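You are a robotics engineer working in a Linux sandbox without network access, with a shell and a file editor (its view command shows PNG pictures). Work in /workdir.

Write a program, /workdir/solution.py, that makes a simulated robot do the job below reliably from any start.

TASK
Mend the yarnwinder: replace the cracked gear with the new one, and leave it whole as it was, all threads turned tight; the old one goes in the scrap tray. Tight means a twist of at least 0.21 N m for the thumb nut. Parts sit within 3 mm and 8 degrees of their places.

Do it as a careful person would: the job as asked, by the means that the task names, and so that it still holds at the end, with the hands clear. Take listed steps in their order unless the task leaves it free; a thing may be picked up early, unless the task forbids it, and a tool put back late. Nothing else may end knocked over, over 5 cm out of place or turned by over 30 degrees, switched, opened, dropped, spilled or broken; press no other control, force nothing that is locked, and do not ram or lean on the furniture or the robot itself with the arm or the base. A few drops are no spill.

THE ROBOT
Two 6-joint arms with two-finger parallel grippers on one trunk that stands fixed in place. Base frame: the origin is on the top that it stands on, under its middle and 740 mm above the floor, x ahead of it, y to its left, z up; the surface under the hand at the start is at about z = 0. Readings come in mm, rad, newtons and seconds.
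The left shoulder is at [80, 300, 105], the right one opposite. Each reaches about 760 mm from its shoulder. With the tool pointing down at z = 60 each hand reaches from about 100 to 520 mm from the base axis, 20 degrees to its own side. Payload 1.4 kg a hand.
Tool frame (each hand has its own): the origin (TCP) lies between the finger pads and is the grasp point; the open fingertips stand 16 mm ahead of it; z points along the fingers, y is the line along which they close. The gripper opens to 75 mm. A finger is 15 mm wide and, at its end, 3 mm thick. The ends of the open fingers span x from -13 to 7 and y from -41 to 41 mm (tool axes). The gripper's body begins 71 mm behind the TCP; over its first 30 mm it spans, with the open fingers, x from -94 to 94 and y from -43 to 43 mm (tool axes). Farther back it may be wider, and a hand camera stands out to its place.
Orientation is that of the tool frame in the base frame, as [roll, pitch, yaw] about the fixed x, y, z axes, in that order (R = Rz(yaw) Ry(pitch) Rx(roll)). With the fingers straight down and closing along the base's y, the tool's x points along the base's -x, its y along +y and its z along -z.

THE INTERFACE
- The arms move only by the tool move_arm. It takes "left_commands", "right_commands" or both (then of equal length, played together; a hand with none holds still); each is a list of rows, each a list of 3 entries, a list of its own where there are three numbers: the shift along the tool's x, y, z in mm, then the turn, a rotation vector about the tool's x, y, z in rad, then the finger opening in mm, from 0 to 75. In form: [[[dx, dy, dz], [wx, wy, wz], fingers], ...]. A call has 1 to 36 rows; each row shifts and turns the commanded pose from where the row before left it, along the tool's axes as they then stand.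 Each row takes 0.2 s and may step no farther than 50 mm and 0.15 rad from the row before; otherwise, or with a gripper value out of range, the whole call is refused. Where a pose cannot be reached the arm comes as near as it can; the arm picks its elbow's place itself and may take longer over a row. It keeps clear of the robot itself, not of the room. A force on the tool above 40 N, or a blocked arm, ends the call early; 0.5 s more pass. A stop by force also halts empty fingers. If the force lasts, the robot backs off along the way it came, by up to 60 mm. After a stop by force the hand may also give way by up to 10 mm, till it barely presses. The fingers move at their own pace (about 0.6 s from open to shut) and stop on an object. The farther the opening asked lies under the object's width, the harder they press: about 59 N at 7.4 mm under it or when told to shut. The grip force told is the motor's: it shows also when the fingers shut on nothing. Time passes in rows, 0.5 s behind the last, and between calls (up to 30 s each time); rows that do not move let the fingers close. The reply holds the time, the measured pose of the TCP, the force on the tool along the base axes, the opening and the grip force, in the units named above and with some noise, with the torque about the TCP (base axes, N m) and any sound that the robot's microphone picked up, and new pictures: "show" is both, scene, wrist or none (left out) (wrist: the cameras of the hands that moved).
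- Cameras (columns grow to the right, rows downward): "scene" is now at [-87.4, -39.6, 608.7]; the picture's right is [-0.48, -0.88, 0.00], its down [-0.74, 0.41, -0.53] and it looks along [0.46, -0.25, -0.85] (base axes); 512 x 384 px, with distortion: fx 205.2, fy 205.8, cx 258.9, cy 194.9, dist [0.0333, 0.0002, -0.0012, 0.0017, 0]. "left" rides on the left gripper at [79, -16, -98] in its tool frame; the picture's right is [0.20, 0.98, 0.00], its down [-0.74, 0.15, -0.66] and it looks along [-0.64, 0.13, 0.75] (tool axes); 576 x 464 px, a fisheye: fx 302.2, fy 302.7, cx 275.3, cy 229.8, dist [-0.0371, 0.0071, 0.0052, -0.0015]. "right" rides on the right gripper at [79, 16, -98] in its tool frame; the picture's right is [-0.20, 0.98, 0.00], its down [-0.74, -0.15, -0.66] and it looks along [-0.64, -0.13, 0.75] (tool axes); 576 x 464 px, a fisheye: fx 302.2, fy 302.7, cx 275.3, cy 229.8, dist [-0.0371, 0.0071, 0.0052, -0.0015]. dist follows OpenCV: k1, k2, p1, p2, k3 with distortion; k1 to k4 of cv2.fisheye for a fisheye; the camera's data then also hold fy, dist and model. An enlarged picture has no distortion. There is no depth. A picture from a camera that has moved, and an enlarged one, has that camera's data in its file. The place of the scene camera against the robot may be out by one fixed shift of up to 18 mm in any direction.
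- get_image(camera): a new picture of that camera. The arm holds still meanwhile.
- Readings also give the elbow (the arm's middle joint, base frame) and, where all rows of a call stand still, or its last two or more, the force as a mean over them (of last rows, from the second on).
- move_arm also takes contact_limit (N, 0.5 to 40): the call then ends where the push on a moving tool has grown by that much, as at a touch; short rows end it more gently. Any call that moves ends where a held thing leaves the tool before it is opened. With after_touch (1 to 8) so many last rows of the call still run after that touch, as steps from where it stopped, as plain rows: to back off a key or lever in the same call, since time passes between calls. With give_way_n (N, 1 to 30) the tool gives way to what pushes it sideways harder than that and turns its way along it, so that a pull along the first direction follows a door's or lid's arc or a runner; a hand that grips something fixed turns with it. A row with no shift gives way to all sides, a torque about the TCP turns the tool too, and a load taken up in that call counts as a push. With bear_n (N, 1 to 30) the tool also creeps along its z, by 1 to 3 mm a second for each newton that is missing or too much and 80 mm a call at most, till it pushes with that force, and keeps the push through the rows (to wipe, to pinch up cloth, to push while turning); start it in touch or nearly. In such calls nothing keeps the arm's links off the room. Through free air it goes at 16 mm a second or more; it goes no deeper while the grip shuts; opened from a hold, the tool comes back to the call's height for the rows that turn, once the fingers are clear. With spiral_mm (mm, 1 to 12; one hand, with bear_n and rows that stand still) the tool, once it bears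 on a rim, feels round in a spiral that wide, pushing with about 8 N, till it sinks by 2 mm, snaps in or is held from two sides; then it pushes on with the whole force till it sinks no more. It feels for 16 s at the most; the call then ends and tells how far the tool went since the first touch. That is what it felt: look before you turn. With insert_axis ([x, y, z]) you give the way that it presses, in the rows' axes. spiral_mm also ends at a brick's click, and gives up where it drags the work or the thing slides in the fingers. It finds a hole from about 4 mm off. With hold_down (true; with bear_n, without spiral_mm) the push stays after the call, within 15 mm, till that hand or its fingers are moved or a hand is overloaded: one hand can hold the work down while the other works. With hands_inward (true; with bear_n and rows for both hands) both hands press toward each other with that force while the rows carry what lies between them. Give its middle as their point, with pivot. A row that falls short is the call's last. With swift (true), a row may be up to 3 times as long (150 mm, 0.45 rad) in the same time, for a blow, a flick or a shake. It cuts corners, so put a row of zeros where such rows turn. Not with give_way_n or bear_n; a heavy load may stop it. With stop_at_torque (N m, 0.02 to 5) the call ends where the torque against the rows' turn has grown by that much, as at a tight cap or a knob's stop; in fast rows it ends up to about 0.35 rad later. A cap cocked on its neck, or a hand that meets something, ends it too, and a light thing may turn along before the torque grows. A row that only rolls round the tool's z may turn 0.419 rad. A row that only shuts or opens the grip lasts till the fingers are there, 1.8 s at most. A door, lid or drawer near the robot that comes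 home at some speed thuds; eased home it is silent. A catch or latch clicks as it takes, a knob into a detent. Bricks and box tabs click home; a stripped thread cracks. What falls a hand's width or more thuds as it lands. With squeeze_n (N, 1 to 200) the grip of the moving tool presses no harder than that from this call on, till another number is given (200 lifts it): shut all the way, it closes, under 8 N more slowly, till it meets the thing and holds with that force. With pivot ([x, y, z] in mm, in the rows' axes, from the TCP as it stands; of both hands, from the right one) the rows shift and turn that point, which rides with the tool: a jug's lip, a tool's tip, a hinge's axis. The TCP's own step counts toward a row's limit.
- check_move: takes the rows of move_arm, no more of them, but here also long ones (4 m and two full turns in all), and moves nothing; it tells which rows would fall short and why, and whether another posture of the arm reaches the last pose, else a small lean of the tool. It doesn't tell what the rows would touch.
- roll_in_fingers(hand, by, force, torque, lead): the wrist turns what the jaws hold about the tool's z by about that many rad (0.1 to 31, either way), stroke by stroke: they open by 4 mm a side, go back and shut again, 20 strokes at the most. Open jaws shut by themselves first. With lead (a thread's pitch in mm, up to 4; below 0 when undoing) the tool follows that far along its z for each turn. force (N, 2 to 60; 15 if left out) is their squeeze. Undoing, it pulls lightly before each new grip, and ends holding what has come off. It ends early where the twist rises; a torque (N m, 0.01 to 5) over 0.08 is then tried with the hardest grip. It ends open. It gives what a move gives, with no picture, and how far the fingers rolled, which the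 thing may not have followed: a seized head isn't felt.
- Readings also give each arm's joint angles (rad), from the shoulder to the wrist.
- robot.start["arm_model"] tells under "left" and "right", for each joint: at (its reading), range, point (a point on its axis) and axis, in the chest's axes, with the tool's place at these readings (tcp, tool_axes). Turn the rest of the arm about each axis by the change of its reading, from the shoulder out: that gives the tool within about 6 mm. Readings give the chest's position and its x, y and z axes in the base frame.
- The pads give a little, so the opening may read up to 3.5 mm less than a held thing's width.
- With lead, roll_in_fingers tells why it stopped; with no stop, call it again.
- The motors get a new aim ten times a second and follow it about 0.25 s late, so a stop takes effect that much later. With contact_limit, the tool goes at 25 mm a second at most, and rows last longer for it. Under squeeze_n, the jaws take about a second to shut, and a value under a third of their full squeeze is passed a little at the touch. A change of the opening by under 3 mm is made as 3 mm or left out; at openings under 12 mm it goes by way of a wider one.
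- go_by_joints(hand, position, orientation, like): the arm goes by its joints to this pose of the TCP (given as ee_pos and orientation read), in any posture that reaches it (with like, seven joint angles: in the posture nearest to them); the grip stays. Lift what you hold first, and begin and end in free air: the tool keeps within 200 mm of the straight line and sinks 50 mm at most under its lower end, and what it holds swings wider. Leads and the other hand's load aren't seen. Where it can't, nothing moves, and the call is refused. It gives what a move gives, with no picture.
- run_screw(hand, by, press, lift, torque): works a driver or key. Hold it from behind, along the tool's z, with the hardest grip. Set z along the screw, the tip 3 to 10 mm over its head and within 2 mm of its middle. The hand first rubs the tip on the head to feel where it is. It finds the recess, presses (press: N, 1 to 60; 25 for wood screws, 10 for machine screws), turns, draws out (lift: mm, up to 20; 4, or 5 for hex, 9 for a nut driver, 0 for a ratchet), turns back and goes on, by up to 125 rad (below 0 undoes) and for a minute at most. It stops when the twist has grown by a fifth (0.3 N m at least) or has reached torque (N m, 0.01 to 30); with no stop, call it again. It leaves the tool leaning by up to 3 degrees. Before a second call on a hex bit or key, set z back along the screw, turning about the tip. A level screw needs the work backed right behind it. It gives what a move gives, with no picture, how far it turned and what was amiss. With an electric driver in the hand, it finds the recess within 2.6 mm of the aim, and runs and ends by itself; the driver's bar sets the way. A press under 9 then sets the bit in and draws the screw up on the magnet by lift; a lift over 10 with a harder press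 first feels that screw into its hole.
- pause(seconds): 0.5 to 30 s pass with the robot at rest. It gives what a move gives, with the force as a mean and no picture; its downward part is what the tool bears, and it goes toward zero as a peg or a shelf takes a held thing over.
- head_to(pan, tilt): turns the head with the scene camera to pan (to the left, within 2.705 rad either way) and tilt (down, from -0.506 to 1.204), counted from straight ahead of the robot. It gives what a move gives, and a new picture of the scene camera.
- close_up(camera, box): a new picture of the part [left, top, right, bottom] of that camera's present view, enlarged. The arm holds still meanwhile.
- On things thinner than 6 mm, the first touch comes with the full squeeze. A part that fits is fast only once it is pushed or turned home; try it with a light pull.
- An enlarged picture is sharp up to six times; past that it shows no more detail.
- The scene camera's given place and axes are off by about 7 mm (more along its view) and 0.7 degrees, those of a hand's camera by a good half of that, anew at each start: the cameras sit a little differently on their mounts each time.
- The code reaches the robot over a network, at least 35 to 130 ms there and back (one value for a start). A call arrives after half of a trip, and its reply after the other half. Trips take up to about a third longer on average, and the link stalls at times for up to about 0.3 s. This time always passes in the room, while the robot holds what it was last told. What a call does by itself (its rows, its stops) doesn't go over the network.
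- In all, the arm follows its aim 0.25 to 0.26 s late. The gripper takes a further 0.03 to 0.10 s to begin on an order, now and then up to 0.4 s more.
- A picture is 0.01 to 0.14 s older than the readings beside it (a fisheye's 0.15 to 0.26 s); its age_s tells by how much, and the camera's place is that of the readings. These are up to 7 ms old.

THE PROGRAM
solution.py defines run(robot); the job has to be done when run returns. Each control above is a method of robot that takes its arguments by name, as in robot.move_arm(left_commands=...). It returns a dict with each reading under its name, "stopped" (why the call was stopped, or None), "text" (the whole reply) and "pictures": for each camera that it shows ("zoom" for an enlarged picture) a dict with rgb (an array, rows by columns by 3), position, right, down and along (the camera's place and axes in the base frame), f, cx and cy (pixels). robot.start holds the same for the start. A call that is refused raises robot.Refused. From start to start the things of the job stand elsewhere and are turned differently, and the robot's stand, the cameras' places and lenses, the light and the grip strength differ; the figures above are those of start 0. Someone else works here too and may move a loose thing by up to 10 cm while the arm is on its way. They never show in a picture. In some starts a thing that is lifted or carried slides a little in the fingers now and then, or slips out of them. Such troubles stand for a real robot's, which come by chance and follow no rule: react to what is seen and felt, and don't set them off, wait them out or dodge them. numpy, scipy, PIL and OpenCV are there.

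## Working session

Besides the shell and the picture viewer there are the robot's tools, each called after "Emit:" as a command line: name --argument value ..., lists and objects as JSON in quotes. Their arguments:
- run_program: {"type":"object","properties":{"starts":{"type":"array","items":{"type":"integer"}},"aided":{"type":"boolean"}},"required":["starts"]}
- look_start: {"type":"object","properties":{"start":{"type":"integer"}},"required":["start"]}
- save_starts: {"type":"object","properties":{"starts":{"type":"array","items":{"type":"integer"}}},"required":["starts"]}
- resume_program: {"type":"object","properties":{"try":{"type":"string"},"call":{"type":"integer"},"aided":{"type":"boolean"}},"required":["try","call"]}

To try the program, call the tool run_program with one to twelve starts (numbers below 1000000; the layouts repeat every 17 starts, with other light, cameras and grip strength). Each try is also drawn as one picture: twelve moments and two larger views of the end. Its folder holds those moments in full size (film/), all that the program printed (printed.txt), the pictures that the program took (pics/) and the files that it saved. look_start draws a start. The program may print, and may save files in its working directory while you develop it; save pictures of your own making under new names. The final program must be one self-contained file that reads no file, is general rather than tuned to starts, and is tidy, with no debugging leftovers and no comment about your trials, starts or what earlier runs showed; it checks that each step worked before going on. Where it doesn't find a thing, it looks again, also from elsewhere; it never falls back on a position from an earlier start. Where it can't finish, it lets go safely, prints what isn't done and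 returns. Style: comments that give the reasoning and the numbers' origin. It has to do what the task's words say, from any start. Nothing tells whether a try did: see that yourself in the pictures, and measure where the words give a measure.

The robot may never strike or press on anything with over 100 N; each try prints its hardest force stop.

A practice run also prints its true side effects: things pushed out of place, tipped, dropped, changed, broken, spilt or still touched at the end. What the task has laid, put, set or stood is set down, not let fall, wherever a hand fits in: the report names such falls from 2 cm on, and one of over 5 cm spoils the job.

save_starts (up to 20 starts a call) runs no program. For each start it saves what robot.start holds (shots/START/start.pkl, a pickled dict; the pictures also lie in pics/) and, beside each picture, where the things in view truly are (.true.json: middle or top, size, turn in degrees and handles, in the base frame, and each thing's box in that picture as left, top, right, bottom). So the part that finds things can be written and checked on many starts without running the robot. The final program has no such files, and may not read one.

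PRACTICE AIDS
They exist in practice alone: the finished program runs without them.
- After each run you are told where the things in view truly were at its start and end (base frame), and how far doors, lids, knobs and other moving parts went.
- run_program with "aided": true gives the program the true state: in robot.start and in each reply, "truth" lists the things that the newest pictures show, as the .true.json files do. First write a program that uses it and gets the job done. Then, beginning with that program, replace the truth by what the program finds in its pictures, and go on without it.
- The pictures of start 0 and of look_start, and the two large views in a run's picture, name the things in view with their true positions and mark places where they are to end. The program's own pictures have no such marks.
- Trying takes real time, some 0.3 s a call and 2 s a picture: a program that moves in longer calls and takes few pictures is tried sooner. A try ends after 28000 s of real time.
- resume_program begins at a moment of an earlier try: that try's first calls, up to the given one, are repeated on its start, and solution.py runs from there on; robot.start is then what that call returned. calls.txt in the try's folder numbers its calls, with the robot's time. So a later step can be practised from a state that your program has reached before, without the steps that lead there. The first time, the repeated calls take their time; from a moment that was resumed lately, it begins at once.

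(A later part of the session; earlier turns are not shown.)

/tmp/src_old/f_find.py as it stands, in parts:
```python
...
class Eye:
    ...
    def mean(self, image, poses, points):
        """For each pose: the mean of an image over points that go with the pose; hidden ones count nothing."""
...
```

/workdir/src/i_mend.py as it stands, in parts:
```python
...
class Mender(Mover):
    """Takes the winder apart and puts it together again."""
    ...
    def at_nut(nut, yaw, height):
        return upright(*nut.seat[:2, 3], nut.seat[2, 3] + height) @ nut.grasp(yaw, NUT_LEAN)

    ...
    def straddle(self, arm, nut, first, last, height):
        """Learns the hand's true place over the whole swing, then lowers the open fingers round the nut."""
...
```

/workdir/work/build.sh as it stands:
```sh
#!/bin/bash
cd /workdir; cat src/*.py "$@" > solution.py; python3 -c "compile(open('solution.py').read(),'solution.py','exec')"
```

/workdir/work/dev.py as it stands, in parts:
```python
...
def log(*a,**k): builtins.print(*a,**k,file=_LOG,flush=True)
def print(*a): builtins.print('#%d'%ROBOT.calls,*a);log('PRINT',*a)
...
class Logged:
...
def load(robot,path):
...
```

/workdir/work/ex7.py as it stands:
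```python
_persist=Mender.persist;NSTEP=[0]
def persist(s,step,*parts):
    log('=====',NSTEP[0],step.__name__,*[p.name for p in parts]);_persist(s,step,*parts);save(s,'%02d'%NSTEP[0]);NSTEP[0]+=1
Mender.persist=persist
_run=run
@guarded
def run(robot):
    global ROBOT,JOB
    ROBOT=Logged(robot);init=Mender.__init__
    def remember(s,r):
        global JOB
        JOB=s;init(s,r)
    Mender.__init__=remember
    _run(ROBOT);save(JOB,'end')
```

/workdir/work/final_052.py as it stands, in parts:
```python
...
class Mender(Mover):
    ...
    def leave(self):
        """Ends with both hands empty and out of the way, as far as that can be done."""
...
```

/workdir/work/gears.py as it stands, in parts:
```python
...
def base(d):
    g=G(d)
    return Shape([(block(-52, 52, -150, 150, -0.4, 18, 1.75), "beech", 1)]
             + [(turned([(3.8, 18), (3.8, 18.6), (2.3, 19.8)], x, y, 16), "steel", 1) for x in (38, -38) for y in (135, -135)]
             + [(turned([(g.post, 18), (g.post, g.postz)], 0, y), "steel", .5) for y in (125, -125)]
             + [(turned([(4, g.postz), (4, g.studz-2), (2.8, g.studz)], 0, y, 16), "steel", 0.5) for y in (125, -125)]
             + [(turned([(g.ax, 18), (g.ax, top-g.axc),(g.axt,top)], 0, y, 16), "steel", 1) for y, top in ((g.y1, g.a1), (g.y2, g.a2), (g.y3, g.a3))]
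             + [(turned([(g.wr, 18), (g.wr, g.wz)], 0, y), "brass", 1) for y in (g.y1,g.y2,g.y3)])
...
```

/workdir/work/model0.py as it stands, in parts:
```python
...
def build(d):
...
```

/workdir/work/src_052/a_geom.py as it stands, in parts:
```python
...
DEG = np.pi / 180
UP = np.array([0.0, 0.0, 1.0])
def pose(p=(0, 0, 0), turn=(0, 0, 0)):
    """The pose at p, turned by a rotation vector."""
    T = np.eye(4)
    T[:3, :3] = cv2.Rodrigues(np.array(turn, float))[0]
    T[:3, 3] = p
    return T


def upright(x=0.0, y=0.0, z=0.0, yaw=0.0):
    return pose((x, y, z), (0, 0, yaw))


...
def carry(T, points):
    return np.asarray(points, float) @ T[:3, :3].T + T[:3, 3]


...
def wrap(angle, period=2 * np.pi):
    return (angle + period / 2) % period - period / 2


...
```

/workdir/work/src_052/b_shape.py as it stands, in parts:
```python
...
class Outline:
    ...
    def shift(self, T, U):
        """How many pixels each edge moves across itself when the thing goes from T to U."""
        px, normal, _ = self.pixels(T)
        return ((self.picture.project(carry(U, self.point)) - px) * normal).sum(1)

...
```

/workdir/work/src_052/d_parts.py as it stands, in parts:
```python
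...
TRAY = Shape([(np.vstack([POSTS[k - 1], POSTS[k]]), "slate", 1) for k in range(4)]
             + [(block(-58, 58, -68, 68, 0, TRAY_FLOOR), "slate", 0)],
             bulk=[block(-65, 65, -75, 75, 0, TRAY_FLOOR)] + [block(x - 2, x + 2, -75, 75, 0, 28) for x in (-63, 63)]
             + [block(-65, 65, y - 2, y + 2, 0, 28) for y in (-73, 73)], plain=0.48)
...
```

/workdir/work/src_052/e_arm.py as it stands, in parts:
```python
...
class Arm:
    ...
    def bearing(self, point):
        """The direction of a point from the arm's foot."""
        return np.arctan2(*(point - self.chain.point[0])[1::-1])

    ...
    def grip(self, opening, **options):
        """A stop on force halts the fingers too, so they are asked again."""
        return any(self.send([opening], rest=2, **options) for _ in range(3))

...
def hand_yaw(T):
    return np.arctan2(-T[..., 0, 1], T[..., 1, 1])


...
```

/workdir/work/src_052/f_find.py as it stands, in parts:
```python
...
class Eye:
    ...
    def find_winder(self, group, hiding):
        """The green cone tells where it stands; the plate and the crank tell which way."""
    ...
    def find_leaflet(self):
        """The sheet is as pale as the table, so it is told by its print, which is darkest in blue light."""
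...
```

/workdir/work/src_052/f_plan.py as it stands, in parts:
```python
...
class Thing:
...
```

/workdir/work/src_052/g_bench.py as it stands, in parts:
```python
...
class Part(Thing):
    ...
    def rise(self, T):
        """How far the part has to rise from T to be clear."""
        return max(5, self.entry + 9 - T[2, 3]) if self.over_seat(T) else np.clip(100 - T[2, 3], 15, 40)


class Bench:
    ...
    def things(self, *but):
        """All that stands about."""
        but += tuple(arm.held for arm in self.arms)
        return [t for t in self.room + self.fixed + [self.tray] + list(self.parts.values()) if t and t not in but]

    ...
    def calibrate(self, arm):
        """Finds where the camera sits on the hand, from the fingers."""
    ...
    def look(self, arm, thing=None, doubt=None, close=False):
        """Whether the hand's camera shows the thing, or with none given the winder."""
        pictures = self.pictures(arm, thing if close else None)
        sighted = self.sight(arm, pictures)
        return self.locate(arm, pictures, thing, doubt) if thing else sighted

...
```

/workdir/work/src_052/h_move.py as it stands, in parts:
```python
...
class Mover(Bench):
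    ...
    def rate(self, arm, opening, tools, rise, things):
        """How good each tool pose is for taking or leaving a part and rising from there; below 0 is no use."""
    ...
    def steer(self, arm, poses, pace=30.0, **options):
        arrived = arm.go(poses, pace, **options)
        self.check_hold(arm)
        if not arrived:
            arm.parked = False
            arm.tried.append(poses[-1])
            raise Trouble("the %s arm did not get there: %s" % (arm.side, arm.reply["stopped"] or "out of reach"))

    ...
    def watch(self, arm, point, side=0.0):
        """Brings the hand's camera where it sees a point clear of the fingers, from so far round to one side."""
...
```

```bash
cd /workdir; cat > work/endprobe.sh <<'EOS'
# endprobe.sh START : builds a probe for the end of a finished try (fresh survey, then undo torque of both nuts)
cat > /workdir/work/ex12.py <<P
KEEP=False
def nut_yaw(nut):
    return min([t for t in LASTTRUTH if t['name']=='thumb nut'],key=lambda t:abs(t['centre'][1]-nut.seat[1,3]))['yaw']
def strokes(job,nut):
    best=(0,)
    for arm in job.arms:
        yaws=arm.bearing(nut.seat[:3,3])+np.arange(-105,106,5)*DEG
        rating=job.rate(arm,nut.wide,np.array([job.at_nut(nut,y,0) for y in yaws]),nut.rise(nut.seat),job.things(nut))
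        for k in range(len(yaws)-5):
            if rating[k:k+6].min()>best[0]: best=rating[k:k+6].min(),arm,yaws[k],yaws[k+5]
    return best[1:]
@guarded
def run(robot):
    global ROBOT,JOB
    ROBOT=Logged(robot);start=pickle.load(open('/workdir/shots/$1/start.pkl','rb'))
    start.update(ROBOT.pause(seconds=0.5));start['pictures']={c:ROBOT.get_image(camera=c)['pictures'][c] for c in ('left','right','scene')}
    start['truth']=LASTTRUTH;ROBOT.start=start;job=JOB=Mender(ROBOT)
    job.find_winder();job.find_leaflet()
    job.tray=Thing('scrap tray',TRAY,job.base.pose@upright(40,-370))
    for a in job.arms: a.parked=True
    for arm in job.arms[::-1]:
        job.calibrate(arm);any(job.watch(arm,carry(job.base.pose,40*UP),s) and job.calibrate(arm) and job.look(arm) for s in (0,.4,-.4))
    for name in ('right nut','left nut'):
        nut=job.parts[name];arm,first,last=strokes(job,nut);job.straddle(arm,nut,first,last,0)
        b=nut_yaw(nut);arm.grip(nut.width-7,squeeze_n=200);out=[]
        for k in range(30):
            arm.shift([0,0,0,0,0,1.5*DEG],rest=3);d=wrap(nut_yaw(nut)-b,360);out.append((d,-arm.moment[2]))
            if d>21: break
        arm.grip(nut.wide);job.steer(arm,[job.at_nut(nut,hand_yaw(arm.tool),26)],10)
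        print(name,arm.side,'yaw',b,'peak %.2f free %.2f'%(max(m for d,m in out),np.mean([m for d,m in out[-3:]])),' '.join('%d:%.2f'%o for o in out))
P
/workdir/work/build.sh work/dev.py work/ex12.py
EOS
bash work/endprobe.sh 204; for s in 200 201 202 203 204 205 206 207 208 209 210 211; do tail -1 runs/052_start$s/calls.txt; done
```

```text
803 1378.3 s move_arm
731 1323.5 s move_arm
718 1308.1 s move_arm
734 1350.2 s move_arm
662 1229.9 s move_arm
687 1256.3 s move_arm
712 1340.0 s move_arm
676 1220.9 s move_arm
806 1363.8 s move_arm
726 1350.9 s move_arm
673 1218.7 s move_arm
789 1347.4 s move_arm
```

Emit:
resume_program --try "052_start204" --call 662 --aided true

```text
start 204: the program ran to its end; ended at 1336 s after 74 calls; force stops 0; side effects: none; picture: runs/054_start204/film.png
truly, at the start (base frame, mm): new gear middle [169.0, 28.0, 32.0], turned -160.0 degrees; double gear middle [270.0, -130.0, 38.0], turned -90.0 degrees; bridge bar middle [270.0, -130.0, 62.0], turned -90.0 degrees; crank middle [253.0, -78.0, 91.0], turned -90.0 degrees; yarn cone middle [270.0, -175.0, 112.0], turned -90.0 degrees; thumb nut middle [270.0, -5.0, 74.0], turned -90.0 degrees; thumb nut middle [270.0, -255.0, 74.0], turned -90.0 degrees; axle cap middle [270.0, -78.0, 93.0], turned -90.0 degrees; cracked gear middle [270.0, -78.0, 52.0], turned -90.0 degrees; scrap top [310.0, -500.0, 4.0], turned -90.0 degrees; scrap tray middle [310.0, -500.0, 14.0], turned -90.0 degrees; leaflet middle [471.0, -117.0, 133.0], turned -99.0 degrees
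truly, at the end (base frame, mm): new gear middle [270.0, -78.0, 52.0], turned 148.0 degrees; double gear middle [270.0, -129.0, 38.0], turned -53.0 degrees; bridge bar middle [270.0, -129.0, 62.0], turned -90.0 degrees; crank middle [253.0, -78.0, 91.0], turned -90.0 degrees; yarn cone middle [270.0, -175.0, 112.0], turned -93.0 degrees; thumb nut middle [270.0, -5.0, 75.0], turned -34.0 degrees; thumb nut middle [270.0, -255.0, 75.0], turned -65.0 degrees; axle cap middle [270.0, -78.0, 93.0], turned -89.0 degrees; cracked gear middle [313.0, -502.0, 36.0], turned 179.0 degrees; scrap top [310.0, -500.0, 4.0], turned -90.0 degrees; scrap tray middle [310.0, -500.0, 14.0], turned -90.0 degrees; leaflet middle [471.0, -117.0, 133.0], turned -99.0 degrees
#45 right nut right yaw -88.0 peak 0.50 free 0.13 0:0.15 0:0.32 0:0.45 1:0.50 3:0.45 5:0.37 7:0.37 8:0.32 10:0.27 12:0.25 13:0.18 15:0.16 16:0.14 18:0.13 20:0.15 21:0.09 23:0.14
#74 left nut left yaw -57.0 peak 0.41 free 0.09 0:0.13 0:0.31 1:0.41 3:0.38 5:0.32 6:0.24 8:0.27 10:0.19 12:0.17 13:0.14 15:0.11 17:0.08 18:0.12 20:0.10 21:0.06 23:0.11
```

```bash
cd /workdir; python3 - <<'EOF'
import pickle,numpy as np
S={n:pickle.load(open(f'shots/{n}/start.pkl','rb')) for n in range(200,212)}
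for n,s in S.items():
    m=s['arm_model']['right'];print(n,np.round(m['at'],3),np.round(m['point'][0],1),np.round(m['tcp'],1),s['chest position'])
EOF
```

```text
200 [0.005 0.071 0.    1.73  1.335 1.578 0.014] [  60.  -300.   -40.9] [ 308.3 -299.3   25.4] [-0.0, 0.0, 105.0]
201 [0.211 0.428 0.    1.279 1.428 1.563 0.205] [  60.  -300.   -40.9] [ 389.2 -218.9   26. ] [0.2, -0.1, 104.8]
202 [0.004 0.433 0.    1.272 1.429 1.562 0.01 ] [  60.  -300.   -40.9] [ 399.4 -296.8   25.6] [0.0, 0.1, 104.9]
203 [0.004 0.433 0.    1.273 1.428 1.564 0.01 ] [  60.  -300.   -40.9] [ 399.4 -296.9   25.6] [0.0, 0.0, 105.1]
204 [0.005 0.072 0.    1.73  1.335 1.581 0.015] [  60.  -300.   -40.9] [ 308.3 -299.7   25.3] [0.1, 0.0, 105.2]
205 [0.006 0.072 0.    1.73  1.334 1.565 0.012] [  60.  -300.   -40.9] [ 308.6 -296.9   25.1] [-0.1, -0.0, 105.0]
206 [0.005 0.434 0.    1.27  1.429 1.562 0.013] [  60.  -300.   -40.9] [ 399.8 -296.2   25.6] [0.0, 0.1, 105.0]
207 [ 0.003  0.434  0.     1.27   1.43   1.562 -0.006] [  60.  -300.   -40.9] [ 399.6 -297.7   25.8] [-0.0, 0.2, 105.1]
208 [0.005 0.433 0.    1.272 1.429 1.563 0.011] [  60.  -300.   -40.9] [ 399.6 -296.5   25.8] [-0.1, -0.1, 104.9]
209 [0.004 0.434 0.    1.27  1.43  1.561 0.014] [  60.  -300.   -40.9] [ 399.6 -296.6   25.8] [0.0, -0.1, 105.0]
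210 [0.005 0.434 0.    1.272 1.429 1.564 0.011] [  60.  -300.   -40.9] [ 399.5 -296.8   25.4] [0.1, 0.1, 105.0]
211 [0.005 0.071 0.    1.73  1.333 1.565 0.012] [  60.  -300.   -40.9] [ 308.9 -297.2   25.2] [-0.1, -0.0, 105.0]
```

```bash
cd /workdir; cat > work/ex13.py <<'EOF'
# undo-torque probe of both nuts after the job (dev only)
KEEP=False
def nut_yaw(nut):
    return min([t for t in LASTTRUTH if t['name']=='thumb nut'],key=lambda t:abs(t['centre'][1]-nut.seat[1,3]))['yaw']
def strokes(job,nut):
    best=(0,)
    for arm in job.arms:
        yaws=arm.bearing(nut.seat[:3,3])+np.arange(-105,106,5)*DEG
        rating=job.rate(arm,nut.wide,np.array([job.at_nut(nut,y,0) for y in yaws]),nut.rise(nut.seat),job.things(nut))
        for k in range(len(yaws)-5):
            if rating[k:k+6].min()>best[0]: best=rating[k:k+6].min(),arm,yaws[k],yaws[k+5]
    return best[1:]
_run2=run
@guarded
def run(robot):
    _run2(robot);job=JOB
    for name in ('left nut','right nut'):
        nut=job.parts[name];arm,first,last=strokes(job,nut);job.straddle(arm,nut,first,last,0)
        b=nut_yaw(nut);arm.grip(nut.width-7,squeeze_n=200);out=[]
        for k in range(36):
            arm.shift([0,0,0,0,0,1.5*DEG],rest=3);d=wrap(nut_yaw(nut)-b,360);out.append((d,-arm.moment[2]))
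            if d>21: break
        arm.grip(nut.wide);job.steer(arm,[job.at_nut(nut,hand_yaw(arm.tool),26)],10)
        log('PROBE',name,arm.side,' '.join('%d:%.2f'%o for o in out))
        print(name,'undo peak %.2f, free %.2f'%(max(m for d,m in out),np.mean([m for d,m in out[-3:]])))
    job.leave()
EOF
work/build.sh work/dev.py work/ex7.py work/ex13.py; cat src/*.py | cmp - work/final_052.py && echo same
```

```text
same
```

Emit:
run_program --starts '[212,213,214,215,216,220]' --aided true

```text
start 212: the program ran to its end; ended at 1281 s after 751 calls; force stops 0; side effects: none; picture: runs/055_start212/film.png
truly, at the start (base frame, mm): new gear middle [325.0, 143.0, 32.0], turned -140.0 degrees; double gear middle [320.0, -130.0, 38.0], turned -90.0 degrees; bridge bar middle [320.0, -130.0, 62.0], turned -90.0 degrees; crank middle [303.0, -78.0, 91.0], turned -90.0 degrees; yarn cone middle [320.0, -175.0, 112.0], turned -90.0 degrees; thumb nut middle [320.0, -5.0, 74.0], turned -90.0 degrees; thumb nut middle [320.0, -255.0, 74.0], turned -90.0 degrees; axle cap middle [320.0, -78.0, 93.0], turned -90.0 degrees; cracked gear middle [320.0, -78.0, 52.0], turned -90.0 degrees; scrap top [360.0, -500.0, 4.0], turned -90.0 degrees; scrap tray middle [360.0, -500.0, 14.0], turned -90.0 degrees; leaflet middle [604.0, -22.0, 133.0], turned -99.0 degrees
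truly, at the end (base frame, mm): new gear middle [320.0, -78.0, 52.0], turned -155.0 degrees; double gear middle [320.0, -130.0, 38.0], turned -108.0 degrees; bridge bar middle [321.0, -129.0, 62.0], turned -90.0 degrees; crank middle [303.0, -77.0, 91.0], turned -92.0 degrees; yarn cone middle [320.0, -175.0, 112.0], turned -122.0 degrees; thumb nut middle [320.0, -5.0, 75.0], turned -88.0 degrees; thumb nut middle [320.0, -255.0, 75.0], turned -63.0 degrees; axle cap middle [320.0, -78.0, 93.0], turned -89.0 degrees; cracked gear middle [367.0, -503.0, 36.0], turned -152.0 degrees; scrap top [360.0, -500.0, 4.0], turned -90.0 degrees; scrap tray middle [360.0, -500.0, 14.0], turned -90.0 degrees
#276 moved
#688 The yarnwinder is mended.
#719 left nut undo peak 0.48, free 0.11
#748 right nut undo peak 0.52, free 0.09

start 213: the program ran to its end; ended at 1372 s after 741 calls; force stops 0; side effects: none; picture: runs/055_start213/film.png
truly, at the start (base frame, mm): new gear middle [193.0, 217.0, 32.0], turned 48.0 degrees; double gear middle [320.0, -80.0, 38.0], turned -90.0 degrees; bridge bar middle [320.0, -80.0, 62.0], turned -90.0 degrees; crank middle [303.0, -28.0, 91.0], turned -90.0 degrees; yarn cone middle [320.0, -125.0, 112.0], turned -90.0 degrees; thumb nut middle [320.0, 45.0, 74.0], turned -90.0 degrees; thumb nut middle [320.0, -205.0, 74.0], turned -90.0 degrees; axle cap middle [320.0, -28.0, 93.0], turned -90.0 degrees; cracked gear middle [320.0, -28.0, 52.0], turned -90.0 degrees; scrap top [360.0, -450.0, 4.0], turned -90.0 degrees; scrap tray middle [360.0, -450.0, 14.0], turned -90.0 degrees; leaflet middle [587.0, -1.0, 133.0], turned -94.0 degrees
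truly, at the end (base frame, mm): new gear middle [320.0, -28.0, 52.0], turned -90.0 degrees; double gear middle [320.0, -80.0, 38.0], turned -18.0 degrees; bridge bar middle [319.0, -80.0, 62.0], turned -90.0 degrees; crank middle [303.0, -28.0, 91.0], turned -89.0 degrees; yarn cone middle [320.0, -126.0, 112.0], turned -94.0 degrees; thumb nut middle [320.0, 45.0, 75.0], turned 4.0 degrees; thumb nut middle [320.0, -205.0, 75.0], turned -42.0 degrees; axle cap middle [320.0, -28.0, 93.0], turned -90.0 degrees; cracked gear middle [365.0, -452.0, 36.0], turned -151.0 degrees; scrap top [360.0, -450.0, 4.0], turned -90.0 degrees; scrap tray middle [360.0, -450.0, 14.0], turned -90.0 degrees
#64 moved
#64 Setback: something has been moved.
#670 The yarnwinder is mended.
#700 left nut undo peak 0.49, free 0.11
#738 right nut undo peak 0.45, free 0.13

start 214: the program ran to its end; ended at 1671 s after 1012 calls; force stops 0; side effects: none; picture: runs/055_start214/film.png
truly, at the start (base frame, mm): new gear middle [91.0, -135.0, 32.0], turned -50.0 degrees; double gear middle [220.0, -130.0, 38.0], turned -90.0 degrees; bridge bar middle [220.0, -130.0, 62.0], turned -90.0 degrees; crank middle [203.0, -78.0, 91.0], turned -90.0 degrees; yarn cone middle [220.0, -175.0, 112.0], turned -90.0 degrees; thumb nut middle [220.0, -5.0, 74.0], turned -90.0 degrees; thumb nut middle [220.0, -255.0, 74.0], turned -90.0 degrees; axle cap middle [220.0, -78.0, 93.0], turned -90.0 degrees; cracked gear middle [220.0, -78.0, 52.0], turned -90.0 degrees; scrap top [260.0, -500.0, 4.0], turned -90.0 degrees; leaflet middle [411.0, -104.0, 133.0], turned -88.0 degrees; scrap tray middle [260.0, -500.0, 14.0], turned -90.0 degrees
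truly, at the end (base frame, mm): new gear middle [220.0, -78.0, 52.0], turned -36.0 degrees; double gear middle [220.0, -130.0, 38.0], turned -105.0 degrees; cone pinion middle [220.0, -175.0, 52.0], turned -68.0 degrees; bridge bar middle [220.0, -129.0, 62.0], turned -90.0 degrees; crank middle [203.0, -77.0, 91.0], turned -93.0 degrees; yarn cone middle [220.0, -175.0, 112.0], turned 47.0 degrees; thumb nut middle [220.0, -5.0, 75.0], turned -46.0 degrees; thumb nut middle [220.0, -255.0, 74.0], turned 142.0 degrees; axle cap middle [220.0, -78.0, 93.0], turned -150.0 degrees; cracked gear middle [264.0, -504.0, 36.0], turned -177.0 degrees; leaflet middle [411.0, -104.0, 133.0], turned -88.0 degrees
#687 Setback: the right nut is not on its stud.
#945 Setback: the crank does not show on its seat.
#950 Setback: the crank does not show on its seat.
#955 Setback: the crank does not show on its seat.
#960 Setback: the crank does not show on its seat.
#980 The yarnwinder is mended.
#1012 left nut undo peak 0.46, free 0.10
#1012 FAILED ValueError('not enough values to unpack (expected 3, got 0)')

start 215: the program ran to its end; ended at 1724 s after 923 calls; force stops 0; side effects: none; picture: runs/055_start215/film.png
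truly, at the start (base frame, mm): new gear middle [238.0, 146.0, 32.0], turned -118.0 degrees; double gear middle [220.0, -80.0, 38.0], turned -90.0 degrees; bridge bar middle [220.0, -80.0, 62.0], turned -90.0 degrees; crank middle [203.0, -28.0, 91.0], turned -90.0 degrees; yarn cone middle [220.0, -125.0, 112.0], turned -90.0 degrees; thumb nut middle [220.0, 45.0, 74.0], turned -90.0 degrees; thumb nut middle [220.0, -205.0, 74.0], turned -90.0 degrees; axle cap middle [220.0, -28.0, 93.0], turned -90.0 degrees; cracked gear middle [220.0, -28.0, 52.0], turned -90.0 degrees; scrap top [260.0, -450.0, 4.0], turned -90.0 degrees; scrap tray middle [260.0, -450.0, 14.0], turned -90.0 degrees; leaflet middle [495.0, -39.0, 133.0], turned -102.0 degrees
truly, at the end (base frame, mm): new gear middle [220.0, -28.0, 52.0], turned -152.0 degrees; double gear middle [220.0, -80.0, 38.0], turned -51.0 degrees; bridge bar middle [220.0, -79.0, 62.0], turned -90.0 degrees; crank middle [203.0, -27.0, 91.0], turned -92.0 degrees; yarn cone middle [220.0, -125.0, 112.0], turned -91.0 degrees; thumb nut middle [220.0, 45.0, 74.0], turned -107.0 degrees; thumb nut middle [220.0, -205.0, 75.0], turned -147.0 degrees; axle cap middle [220.0, -28.0, 93.0], turned -89.0 degrees; cracked gear middle [263.0, -454.0, 36.0], turned 180.0 degrees; scrap top [260.0, -450.0, 4.0], turned -90.0 degrees; scrap tray middle [260.0, -450.0, 14.0], turned -90.0 degrees
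#162 moved
#162 Setback: something has been moved.
#302 Setback: the double gear slipped out of the fingers.
#842 The yarnwinder is mended.
#892 left nut undo peak 0.72, free 0.49
#920 right nut undo peak 0.49, free 0.10

start 216: the program ran to its end; ended at 1383 s after 766 calls; force stops 0; side effects: none; picture: runs/055_start216/film.png
truly, at the start (base frame, mm): new gear middle [282.0, -3.0, 32.0], turned 10.0 degrees; double gear middle [320.0, -230.0, 38.0], turned -90.0 degrees; bridge bar middle [320.0, -230.0, 62.0], turned -90.0 degrees; crank middle [303.0, -178.0, 91.0], turned -90.0 degrees; yarn cone middle [320.0, -275.0, 112.0], turned -90.0 degrees; thumb nut middle [320.0, -105.0, 74.0], turned -90.0 degrees; thumb nut middle [320.0, -355.0, 74.0], turned -90.0 degrees; axle cap middle [320.0, -178.0, 93.0], turned -90.0 degrees; cracked gear middle [320.0, -178.0, 52.0], turned -90.0 degrees; scrap top [360.0, -600.0, 4.0], turned -90.0 degrees; leaflet middle [565.0, -285.0, 133.0], turned -91.0 degrees; scrap tray middle [360.0, -600.0, 14.0], turned -90.0 degrees
truly, at the end (base frame, mm): new gear middle [320.0, -178.0, 52.0], turned -32.0 degrees; double gear middle [320.0, -229.0, 38.0], turned -56.0 degrees; cone pinion middle [320.0, -276.0, 52.0], turned -154.0 degrees; bridge bar middle [321.0, -230.0, 62.0], turned -90.0 degrees; crank middle [303.0, -178.0, 91.0], turned -92.0 degrees; yarn cone middle [320.0, -276.0, 112.0], turned -92.0 degrees; thumb nut middle [320.0, -105.0, 75.0], turned -45.0 degrees; thumb nut middle [320.0, -355.0, 75.0], turned -68.0 degrees; axle cap middle [320.0, -178.0, 93.0], turned -121.0 degrees; cracked gear middle [362.0, -603.0, 36.0], turned -151.0 degrees; scrap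 top [360.0, -600.0, 4.0], turned -90.0 degrees; scrap tray middle [360.0, -600.0, 14.0], turned -90.0 degrees; leaflet middle [565.0, -285.0, 133.0], turned -91.0 degrees
#342 Setback: the bridge bar does not sit on its seat.
#697 The yarnwinder is mended.
#735 left nut undo peak 0.52, free 0.11
#763 right nut undo peak 0.55, free 0.12

start 220: the program ran to its end; ended at 1424 s after 762 calls; force stops 0; side effects: none; picture: runs/055_start220/film.png
truly, at the start (base frame, mm): new gear middle [350.0, 274.0, 32.0], turned -175.0 degrees; double gear middle [320.0, 20.0, 38.0], turned -90.0 degrees; bridge bar middle [320.0, 20.0, 62.0], turned -90.0 degrees; crank middle [303.0, 72.0, 91.0], turned -90.0 degrees; yarn cone middle [320.0, -25.0, 112.0], turned -90.0 degrees; thumb nut middle [320.0, 145.0, 74.0], turned -90.0 degrees; thumb nut middle [320.0, -105.0, 74.0], turned -90.0 degrees; axle cap middle [320.0, 72.0, 93.0], turned -90.0 degrees; cracked gear middle [320.0, 72.0, 52.0], turned -90.0 degrees; scrap top [360.0, -350.0, 4.0], turned -90.0 degrees; scrap tray middle [360.0, -350.0, 14.0], turned -90.0 degrees; leaflet middle [571.0, 135.0, 133.0], turned -72.0 degrees
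truly, at the end (base frame, mm): new gear middle [320.0, 72.0, 52.0], turned 150.0 degrees; double gear middle [320.0, 20.0, 38.0], turned -85.0 degrees; cone pinion middle [320.0, -26.0, 52.0], turned -104.0 degrees; bridge bar middle [320.0, 19.0, 62.0], turned -90.0 degrees; crank middle [303.0, 72.0, 91.0], turned -90.0 degrees; yarn cone middle [320.0, -26.0, 112.0], turned -102.0 degrees; thumb nut middle [320.0, 145.0, 75.0], turned -37.0 degrees; thumb nut middle [320.0, -105.0, 75.0], turned -169.0 degrees; axle cap middle [320.0, 72.0, 93.0], turned 31.0 degrees; cracked gear middle [363.0, -351.0, 36.0], turned -150.0 degrees; scrap top [360.0, -350.0, 4.0], turned -90.0 degrees; scrap tray middle [360.0, -350.0, 14.0], turned -90.0 degrees
#196 moved
#196 Setback: something has been moved.
#211 Setback: the right nut could not be stood up in one go.
#696 The yarnwinder is mended.
#729 left nut undo peak 0.55, free 0.12
#759 right nut undo peak 0.43, free 0.08
```

```bash
cd /workdir; work/build.sh; cmp solution.py work/final_052.py && echo restored; grep -h "^PROBE" runs/055_start215/log.txt | cut -c1-400; echo; grep -n "does not show on its seat" -B7 runs/055_start214/log.txt | cut -c1-200 | head -60
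```

```text
restored
PROBE left nut left 0:0.12 0:0.33 1:0.45 1:0.54 2:0.51 2:0.51 3:0.51 3:0.40 4:0.36 4:0.38 4:0.33 5:0.34 5:0.27 5:0.23 5:0.19 5:0.22 5:0.28 5:0.34 6:0.45 6:0.42 7:0.51 7:0.49 8:0.58 8:0.65 9:0.64 10:0.72 11:0.67 12:0.70 12:0.62 13:0.57 14:0.53 14:0.51 15:0.55 15:0.48 16:0.51 16:0.47
PROBE right nut right 0:0.28 1:0.39 2:0.49 4:0.43 5:0.37 7:0.36 9:0.28 11:0.23 12:0.16 14:0.13 16:0.15 18:0.10 19:0.11 21:0.11 23:0.07

823-      #941 yarn cone at [ 226.3 -172.6   70.1] est-true [0.3 0.1 0.3] yaw 2.4/-2 tilt 0.3/0
824-== checkpoint 18 call 941 t 1577.1
825-===== 19 point_crank crank
826-   travel     #943 t1581 r [ 129.1 -166.2  191.3] yaw 58 lean 29 r-c [-1.  -0.8 -0.3 -0.2  0.2  0.3] F [ 0. -0.  2.] Mz 0.05 w 74.9
827-      fit348 BASE+BAR q0.84 len470 [-0.7  0.1 -0.3 -0.  -0.3 -0.3]
828-      fit349 CRANK q0.40 len77 [  0.4  -0.3   0.2  -0.2  -0.1 -12.6]
829-      #945 crank NOT at [225.8 -75.5  70. ] est-true [ -5.8 -11.1   0.2] yaw -5.8/-47 tilt 0.0/2
830:PRINT Setback: the crank does not show on its seat.
831-   TROUBLE    #945 t1581 r [ 129.4 -166.3  191.5] yaw 59 lean 29 r-c [-1.  -0.8 -0.3 -0.2  0.2  0.3] F [ 0. -0.  2.] Mz 0.05 w 74.9
832-== checkpoint t945 call 945 t 1581.4
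833-   travel     #948 t1585 r [ 130.6 -165.8  191.8] yaw 58 lean 30 r-c [-0.4 -0.6 -0.1 -0.1  0.1  0.1] F [ 0. -0.  1.] Mz 0.06 w 74.9
834-      fit350 BASE+BAR q0.86 len477 [ 0.1 -0.1  0.1  0.  -0.1 -0.3]
835-      fit351 CRANK q0.38 len74 [  0.5  -0.4   0.2  -0.1   0.  -13.5]
836-      #950 crank NOT at [225.8 -75.5  70. ] est-true [ -5.8 -11.1   0.2] yaw -5.8/-47 tilt 0.0/2
837:PRINT Setback: the crank does not show on its seat.
838-   TROUBLE    #950 t1585 r [ 130.3 -165.7  191.7] yaw 58 lean 30 r-c [-0.4 -0.6 -0.1 -0.1  0.1  0.1] F [ 0. -0.  1.] Mz 0.06 w 74.9
839-== checkpoint t950 call 950 t 1584.7
840-   travel     #953 t1588 r [ 130.8 -165.1  190.9] yaw 58 lean 29 r-c [-0.3 -0.3 -0.5 -0.3  0.1  0. ] F [ 1. -1. -1.] Mz 0.05 w 74.9
841-      fit352 BASE+BAR q0.86 len481 [-0.7  0.3 -0.9 -0.2  0.1  0.3]
842-      fit353 CRANK q0.41 len80 [  0.1  -0.2   0.   -0.1  -0.2 -14.4]
843-      #955 crank NOT at [225.8 -75.5  70. ] est-true [ -5.8 -11.1   0.2] yaw -5.8/-47 tilt 0.0/2
844:PRINT Setback: the crank does not show on its seat.
845-   TROUBLE    #955 t1588 r [ 131.5 -165.2  191.7] yaw 57 lean 30 r-c [-0.3 -0.3 -0.5 -0.3  0.1  0. ] F [ 1. -1. -1.] Mz 0.05 w 74.9
846-== checkpoint t955 call 955 t 1587.9
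847-   travel     #958 t1591 r [ 131.7 -164.5  191.9] yaw 57 lean 30 r-c [ 0.  -0.1 -0.1 -0.  -0.1 -0.1] F [0. 1. 3.] Mz 0.03 w 74.9
848-      fit354 BASE+BAR q0.85 len462 [-0.   0.1  0.6  0.1 -0.1 -0.1]
849-      fit355 CRANK q0.44 len87 [  0.3  -0.3   0.2  -0.2  -0.1 -14. ]
850-      #960 crank NOT at [225.8 -75.5  70. ] est-true [ -5.8 -11.1   0.2] yaw -5.8/-47 tilt 0.0/2
851:PRINT Setback: the crank does not show on its seat.
```

```bash
cd /workdir; grep -n "is not on its stud" -B22 -A22 runs/055_start214/log.txt | cut -c1-190; echo ======; grep -n "could not be stood up" -B32 -A8 runs/055_start220/log.txt | cut -c1-190
```

```text
573-      fit251 NUT q0.94 len145 [ 0.1  0.   0.1 -0.1 -0.   9.8]
574-      #626 right nut at [ 226.5 -252.7   70.4] est-true [ 0.1  0.  -0.1] yaw 9.8/55 tilt 0.1/0
575-      fit252 BASE+BAR q0.92 len347 [ 0.1  0.2 -0.2 -0.   0.   0.3]
576-      fit253 NUT q0.94 len159 [ 0.2  0.1 -0.  -0.   0.   1.4]
577-      #640 right nut at [ 226.6 -252.7   69.5] est-true [ 0.2  0.1 -0. ] yaw 1.4/160 tilt 0.1/0
578-      fit254 BASE+BAR q0.91 len304 [ 0.3  0.1  0.2  0.1 -0.1  0. ]
579-      fit255 NUT q0.91 len149 [ 0.   0.   0.1 -0.   0.  -4.1]
580-      #654 right nut at [ 226.4 -252.7   68.6] est-true [0.  0.  0.1] yaw -4.1/-93 tilt 0.1/0
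581-      fit256 BASE+BAR q0.94 len303 [-0.2  0.2  0.   0.1  0.  -0.1]
582-      fit257 NUT q0.89 len138 [  0.1   0.   -0.1   0.    0.  -11. ]
583-      #668 right nut at [ 226.5 -252.7   67.6] est-true [0.1 0.  0.1] yaw -11.0/12 tilt 0.0/0
584-      [676 move_arm] stopped in row 4 (right hand): the torque grew by the amount asked; the commanded pose is now the measured one
585-   twist      #677 t1133 r [ 227.5 -255.3   86.8] yaw 107 lean 12 r-c [-0.2  0.4  0.1 -0.2 -0.2  3.4] F [-1. -2.  0.] Mz 0.3 w 28.4
586-   twist      #678 t1135 r [ 227.4 -255.3   86.9] yaw 106 lean 11 r-c [-0.4  0.3  0.2 -0.3 -0.1  4. ] F [ 0. -2. -0.] Mz 0.36 w 28.4
587-   twist      #679 t1136 r [ 227.2 -255.3   87. ] yaw 104 lean 11 r-c [-0.6  0.3  0.3 -0.5 -0.1  3.9] F [ 1. -2. -0.] Mz 0.42 w 28.4
588-   twist      #680 t1138 r [ 227.2 -255.5   86.9] yaw 102 lean 11 r-c [-0.6  0.1  0.2 -0.4  0.   4.2] F [-2. -1.  0.] Mz 0.46 w 28.4
589-   twist      #681 t1139 r [ 227.1 -255.7   86.6] yaw 100 lean 11 r-c [-0.6 -0.1 -0.1 -0.3 -0.2  4.4] F [ 4. -1.  0.] Mz 0.46 w 28.4
590-   twist      #682 t1140 r [ 227.1 -256.1   86.6] yaw 99 lean 12 r-c [-0.6 -0.5 -0.1 -0.3 -0.1  4.8] F [-2.  0.  1.] Mz 0.5 w 28.4
591-   twist      #683 t1142 r [ 227.  -255.8   86.5] yaw 97 lean 11 r-c [-0.7 -0.3 -0.2 -0.4  0.1  5. ] F [-2. -2. -0.] Mz 0.57 w 28.4
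592-      fit258 BASE+BAR q0.78 len408 [ 0.3 -0.2 -0.5  0.2  0.1 -0.1]
593-      fit259 NUT q0.58 len91 [ -0.1   0.    1.   -0.    0.  -12.8]
594-      #687 right nut NOT at [ 226.4 -252.7   66.8] est-true [0.  0.  0.3] yaw 0.0/-126 tilt 0.0/0
595:PRINT Setback: the right nut is not on its stud.
596-   TROUBLE    #687 t1145 r [ 227.1 -258.2  113. ] yaw 95 lean 12 r-c [ 0.3 -0.4 -0.4 -0.1 -0.1  0.4] F [-2.  0. -2.] Mz -0.07 w 40.3
597-   LOST right nut at [ 226. -253.   67.]
598-== checkpoint t687 call 687 t 1145.2
599-   travel     #690 t1154 r [ 198.2 -259.7  184.5] yaw 17 lean 20 r-c [0.2 0.3 0.3 0.1 0.  0.3] F [ 0. -1. -3.] Mz 0.06 w 74.9
600-      fit260 BASE+BAR q0.82 len609 [-0.6 -1.  -0.  -0.1 -0.  -0.1]
601-      fit261 NUT q0.94 len160 [  0.2   0.1   0.3   0.7  -0.4 -13.2]
602-      #692 right nut at [ 226.6 -252.6   67.1] est-true [0.1 0.  0.6] yaw -13.2/-126 tilt 0.8/0
603-   FOUND right nut [ 226.6 -252.6   67.1] est-true [0.1 0.  0.6] yaw -13.2/-126 tilt 0.8/0
604-   strokes right 56 121
605-   travel     #694 t1159 r [ 220.5 -258.2  115.1] yaw 55 lean 11 r-c [-1.3 -0.6  0.6 -0.2  0.2 -0.2] F [3. 0. 2.] Mz -0.03 w 40.9
606-      fit262 BASE+BAR q0.89 len371 [0.3 0.  0.1 0.1 0.1 0.1]
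607-      fit263 BASE+BAR q0.83 len294 [-0.2  0.2  0.2  0.2 -0.   0.1]
608-      fit264 BASE+BAR q0.96 len351 [ 0.3 -0.6 -0.4 -0.1  0.1 -0.3]
609-      fit265 BASE+BAR q0.95 len310 [ 0.3  0.   0.   0.2  0.  -0.2]
610-   straddle   #702 t1170 r [ 228.8 -256.6   89.8] yaw 121 lean 12 r-c [ 0.   0.   0.8 -0.   0.1  0.1] F [-0.  0.  2.] Mz 0.03 w 40.9
611-      [704 move_arm] stopped in row 3 (right hand): the torque grew by the amount asked; the commanded pose is now the measured one
612-   twist      #705 t1175 r [ 228.7 -256.5   89.6] yaw 119 lean 12 r-c [ 0.1 -0.2 -0.1  0.  -0.4  3.5] F [ 4. -0.  5.] Mz 0.4 w 28.7
613-   twist      #706 t1176 r [ 228.8 -256.6   89.7] yaw 119 lean 12 r-c [ 0.3 -0.3 -0.  -0.1 -0.3  4.6] F [-1. -1.  1.] Mz 0.65 w 28.7
614-      fit266 BASE+BAR q0.96 len477 [-0.4  0.2  0.3  0.2  0.2  0. ]
615-      fit267 NUT q0.93 len148 [0.2 0.1 0.7 0.1 0.1 8. ]
616-      #710 right nut at [ 226.5 -252.6   67.5] est-true [0.2 0.1 1. ] yaw 8.0/-127 tilt 0.1/0
617-== checkpoint 12 call 710 t 1179.4
======
173-   stroke     #182 t378 r [ 316.3 -105.7   93.5] yaw 137 lean 12 r-c [ 0.5 -0.9  0.2 -0.1 -0.6 -1.3] F [-4. -2.  0.] Mz -0.06 w 28.6
174-   stroke     #184 t386 r [ 316.5 -105.8   94. ] yaw 137 lean 11 r-c [ 0.7 -1.  -0.  -0.2 -0.6 -1.3] F [-3. -4.  0.] Mz -0.05 w 28.2
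175-   stroke     #186 t395 r [ 316.2 -105.8   94.4] yaw 137 lean 12 r-c [ 0.4 -1.  -0.3 -0.1 -0.5 -1.3] F [-3. -1.  1.] Mz -0.07 w 28.6
176-   stroke     #188 t403 r [ 316.5 -106.1   95.4] yaw 137 lean 12 r-c [ 0.7 -1.3  0.2  0.3 -0.6 -0.8] F [-4. -3.  1.] Mz -0.01 w 28.8
177-      fit77 BASE+BAR q0.90 len432 [ 0.2 -0.7  0.6  0.1 -0.1 -0.2]
178-      fit78 NUT q0.98 len141 [ 0.   0.8 -0.3  1.8 -0.2  8. ]
179-      #192 right nut at [ 311.5 -101.6   97.3] est-true [ 0.2  0.1 -0.2] yaw -7.8/81 tilt 0.5/0
180-   lift       #192 t407 r [ 315.9 -105.6  118.1] yaw 138 lean 12 r-c [ 0.2 -1.5 -1.7  0.1 -0.3 -0.6] F [-3. -1. -3.] Mz -0.02 w 28.8
181-   travel     #193 t412 r [ 352.8 -198.    61. ] yaw 86 lean 12 r-c [-1.  -0.1  0.1  0.1  0.1  0. ] F [0. 0. 2.] Mz 0.03 w 28.6
182-      fit79 BASE+BAR q0.91 len105 [ 0.9 -1.8 -0.1 -0.2 -0.  -0.1]
183-      fit80 CONE q0.91 len240 [-3.6  1.   0.3 -0.4  0.1  7. ]
184-      #196 spot yarn cone by right: True [ 345.4 -221.4    0. ] est-true [-0.2  0.2 -0.9] yaw -22.7/-33 tilt 0.0/0
185-PRINT moved
186-PRINT Setback: something has been moved.
187-   TROUBLE    #196 t412 r [ 351.9 -196.2   61.1] yaw 86 lean 12 r-c [-1.  -0.1  0.1  0.1  0.1  0. ] F [0. 0. 2.] Mz 0.03 w 28.6
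188-== checkpoint t196 call 196 t 411.9
189-      fit81 BASE+BAR q0.94 len209 [-0.3  0.4  0.4  0.  -0.3  0. ]
190-      fit82 NUT q0.30 len42 [-2.   0.8 -1.2  0.6  0.2  2.6]
191-      #199 right nut NOT at [ 354.1 -190.3   78.6] est-true [-0.5  1.2 -1.9] yaw -60.0/44 tilt 0.4/36
192-      fit83 NUT q0.91 len130 [-2.4  0.  -2.2  1.9 40.1  0.1]
193-      #199 right nut at [ 353.9 -196.4   81.3] est-true [-0.4 -0.  -0.9] yaw -60.8/44 tilt 39.8/36
194-   lift       #199 t416 r [ 353.5 -196.2   99.4] yaw 86 lean 12 r-c [ 0.4  0.3 -3.3  0.1 -0.1 -0.2] F [-0.  0. -3.] Mz 0.03 w 28.6
195-   travel     #200 t425 r [ 255.3 -174.6   58.4] yaw -33 lean 33 r-c [ 0.3  0.7 -0.5  0.2  0.1  0.2] F [ 0. -1.  1.] Mz 0.04 w 28.6
196-      fit84 BASE+BAR q0.84 len170 [ 0.5 -0.5 -0.5 -0.3  0.2  0.1]
197-      fit85 CRANK q0.16 len14 [-3.6  3.9  1.3 -0.3  0.1 -2.6]
198-      fit86 CRANK q0.17 len15 [-1.1 -2.9  0.5 -0.2 -0.1  0.1]
199-      fit87 CRANK q0.11 len14 [ 0.3  3.7  0.7 -0.3  0.2 -2.8]
200-      fit88 BASE+BAR q0.85 len172 [0.2 0.1 0.1 0.  0.1 0. ]
201-      fit89 NUT q0.85 len52 [-0.3 -0.9 -0.  -6.  -1.9 -5. ]
202-      #206 right nut at [ 260.3 -178.2   42.1] est-true [ 1.5 -1.7 -0.7] yaw -171.7/-80 tilt 16.4/14
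203-   touch      #208 t432 r [ 254.2 -177.8   18. ] yaw -41 lean 32 r-c [0. 0. 0. 0. 0. 0.] F [-0. -0.  2.] Mz 0.05 w 28.6
204-         above seat -65.6 est-true [ 0.6 -2.6 -1.7] yaw 179.8/-88 tilt 17.9/16
205:PRINT Setback: the right nut could not be stood up in one go.
206-   TROUBLE    #211 t438 r [ 246.1 -170.1   63.5] yaw -42 lean 32 r-c [ 0.4  0.3 -0.1 -0.  -0.  -0. ] F [ 0. -0. -2.] Mz 0.0 w 40.5
207-   LOST right nut at [ 258. -183.    0.]
208-== checkpoint t211 call 211 t 437.9
209-   travel     #214 t446 r [ 189.5 -210.7  161.5] yaw 30 lean 10 r-c [ 0.5  0.1  0.1 -0.1 -0.3 -0.3] F [-2. -0. -3.] Mz -0.01 w 75.0
210-      fit90 BASE+BAR q0.86 len338 [ 0.1 -0.5  0.2  0.1 -0.2 -0.1]
211-      fit91 NUT q0.73 len123 [ -3.3   1.8  -1.2  29.7  -0.3 -28. ]
212-      fit92 NUT q0.85 len142 [  3.1  -1.3  -0.4 -32.2  -2.8  -0.4]
213-      fit93 NUT q0.96 len160 [-0.9  5.6  0.7 -0.8  0.3  1.5]
```

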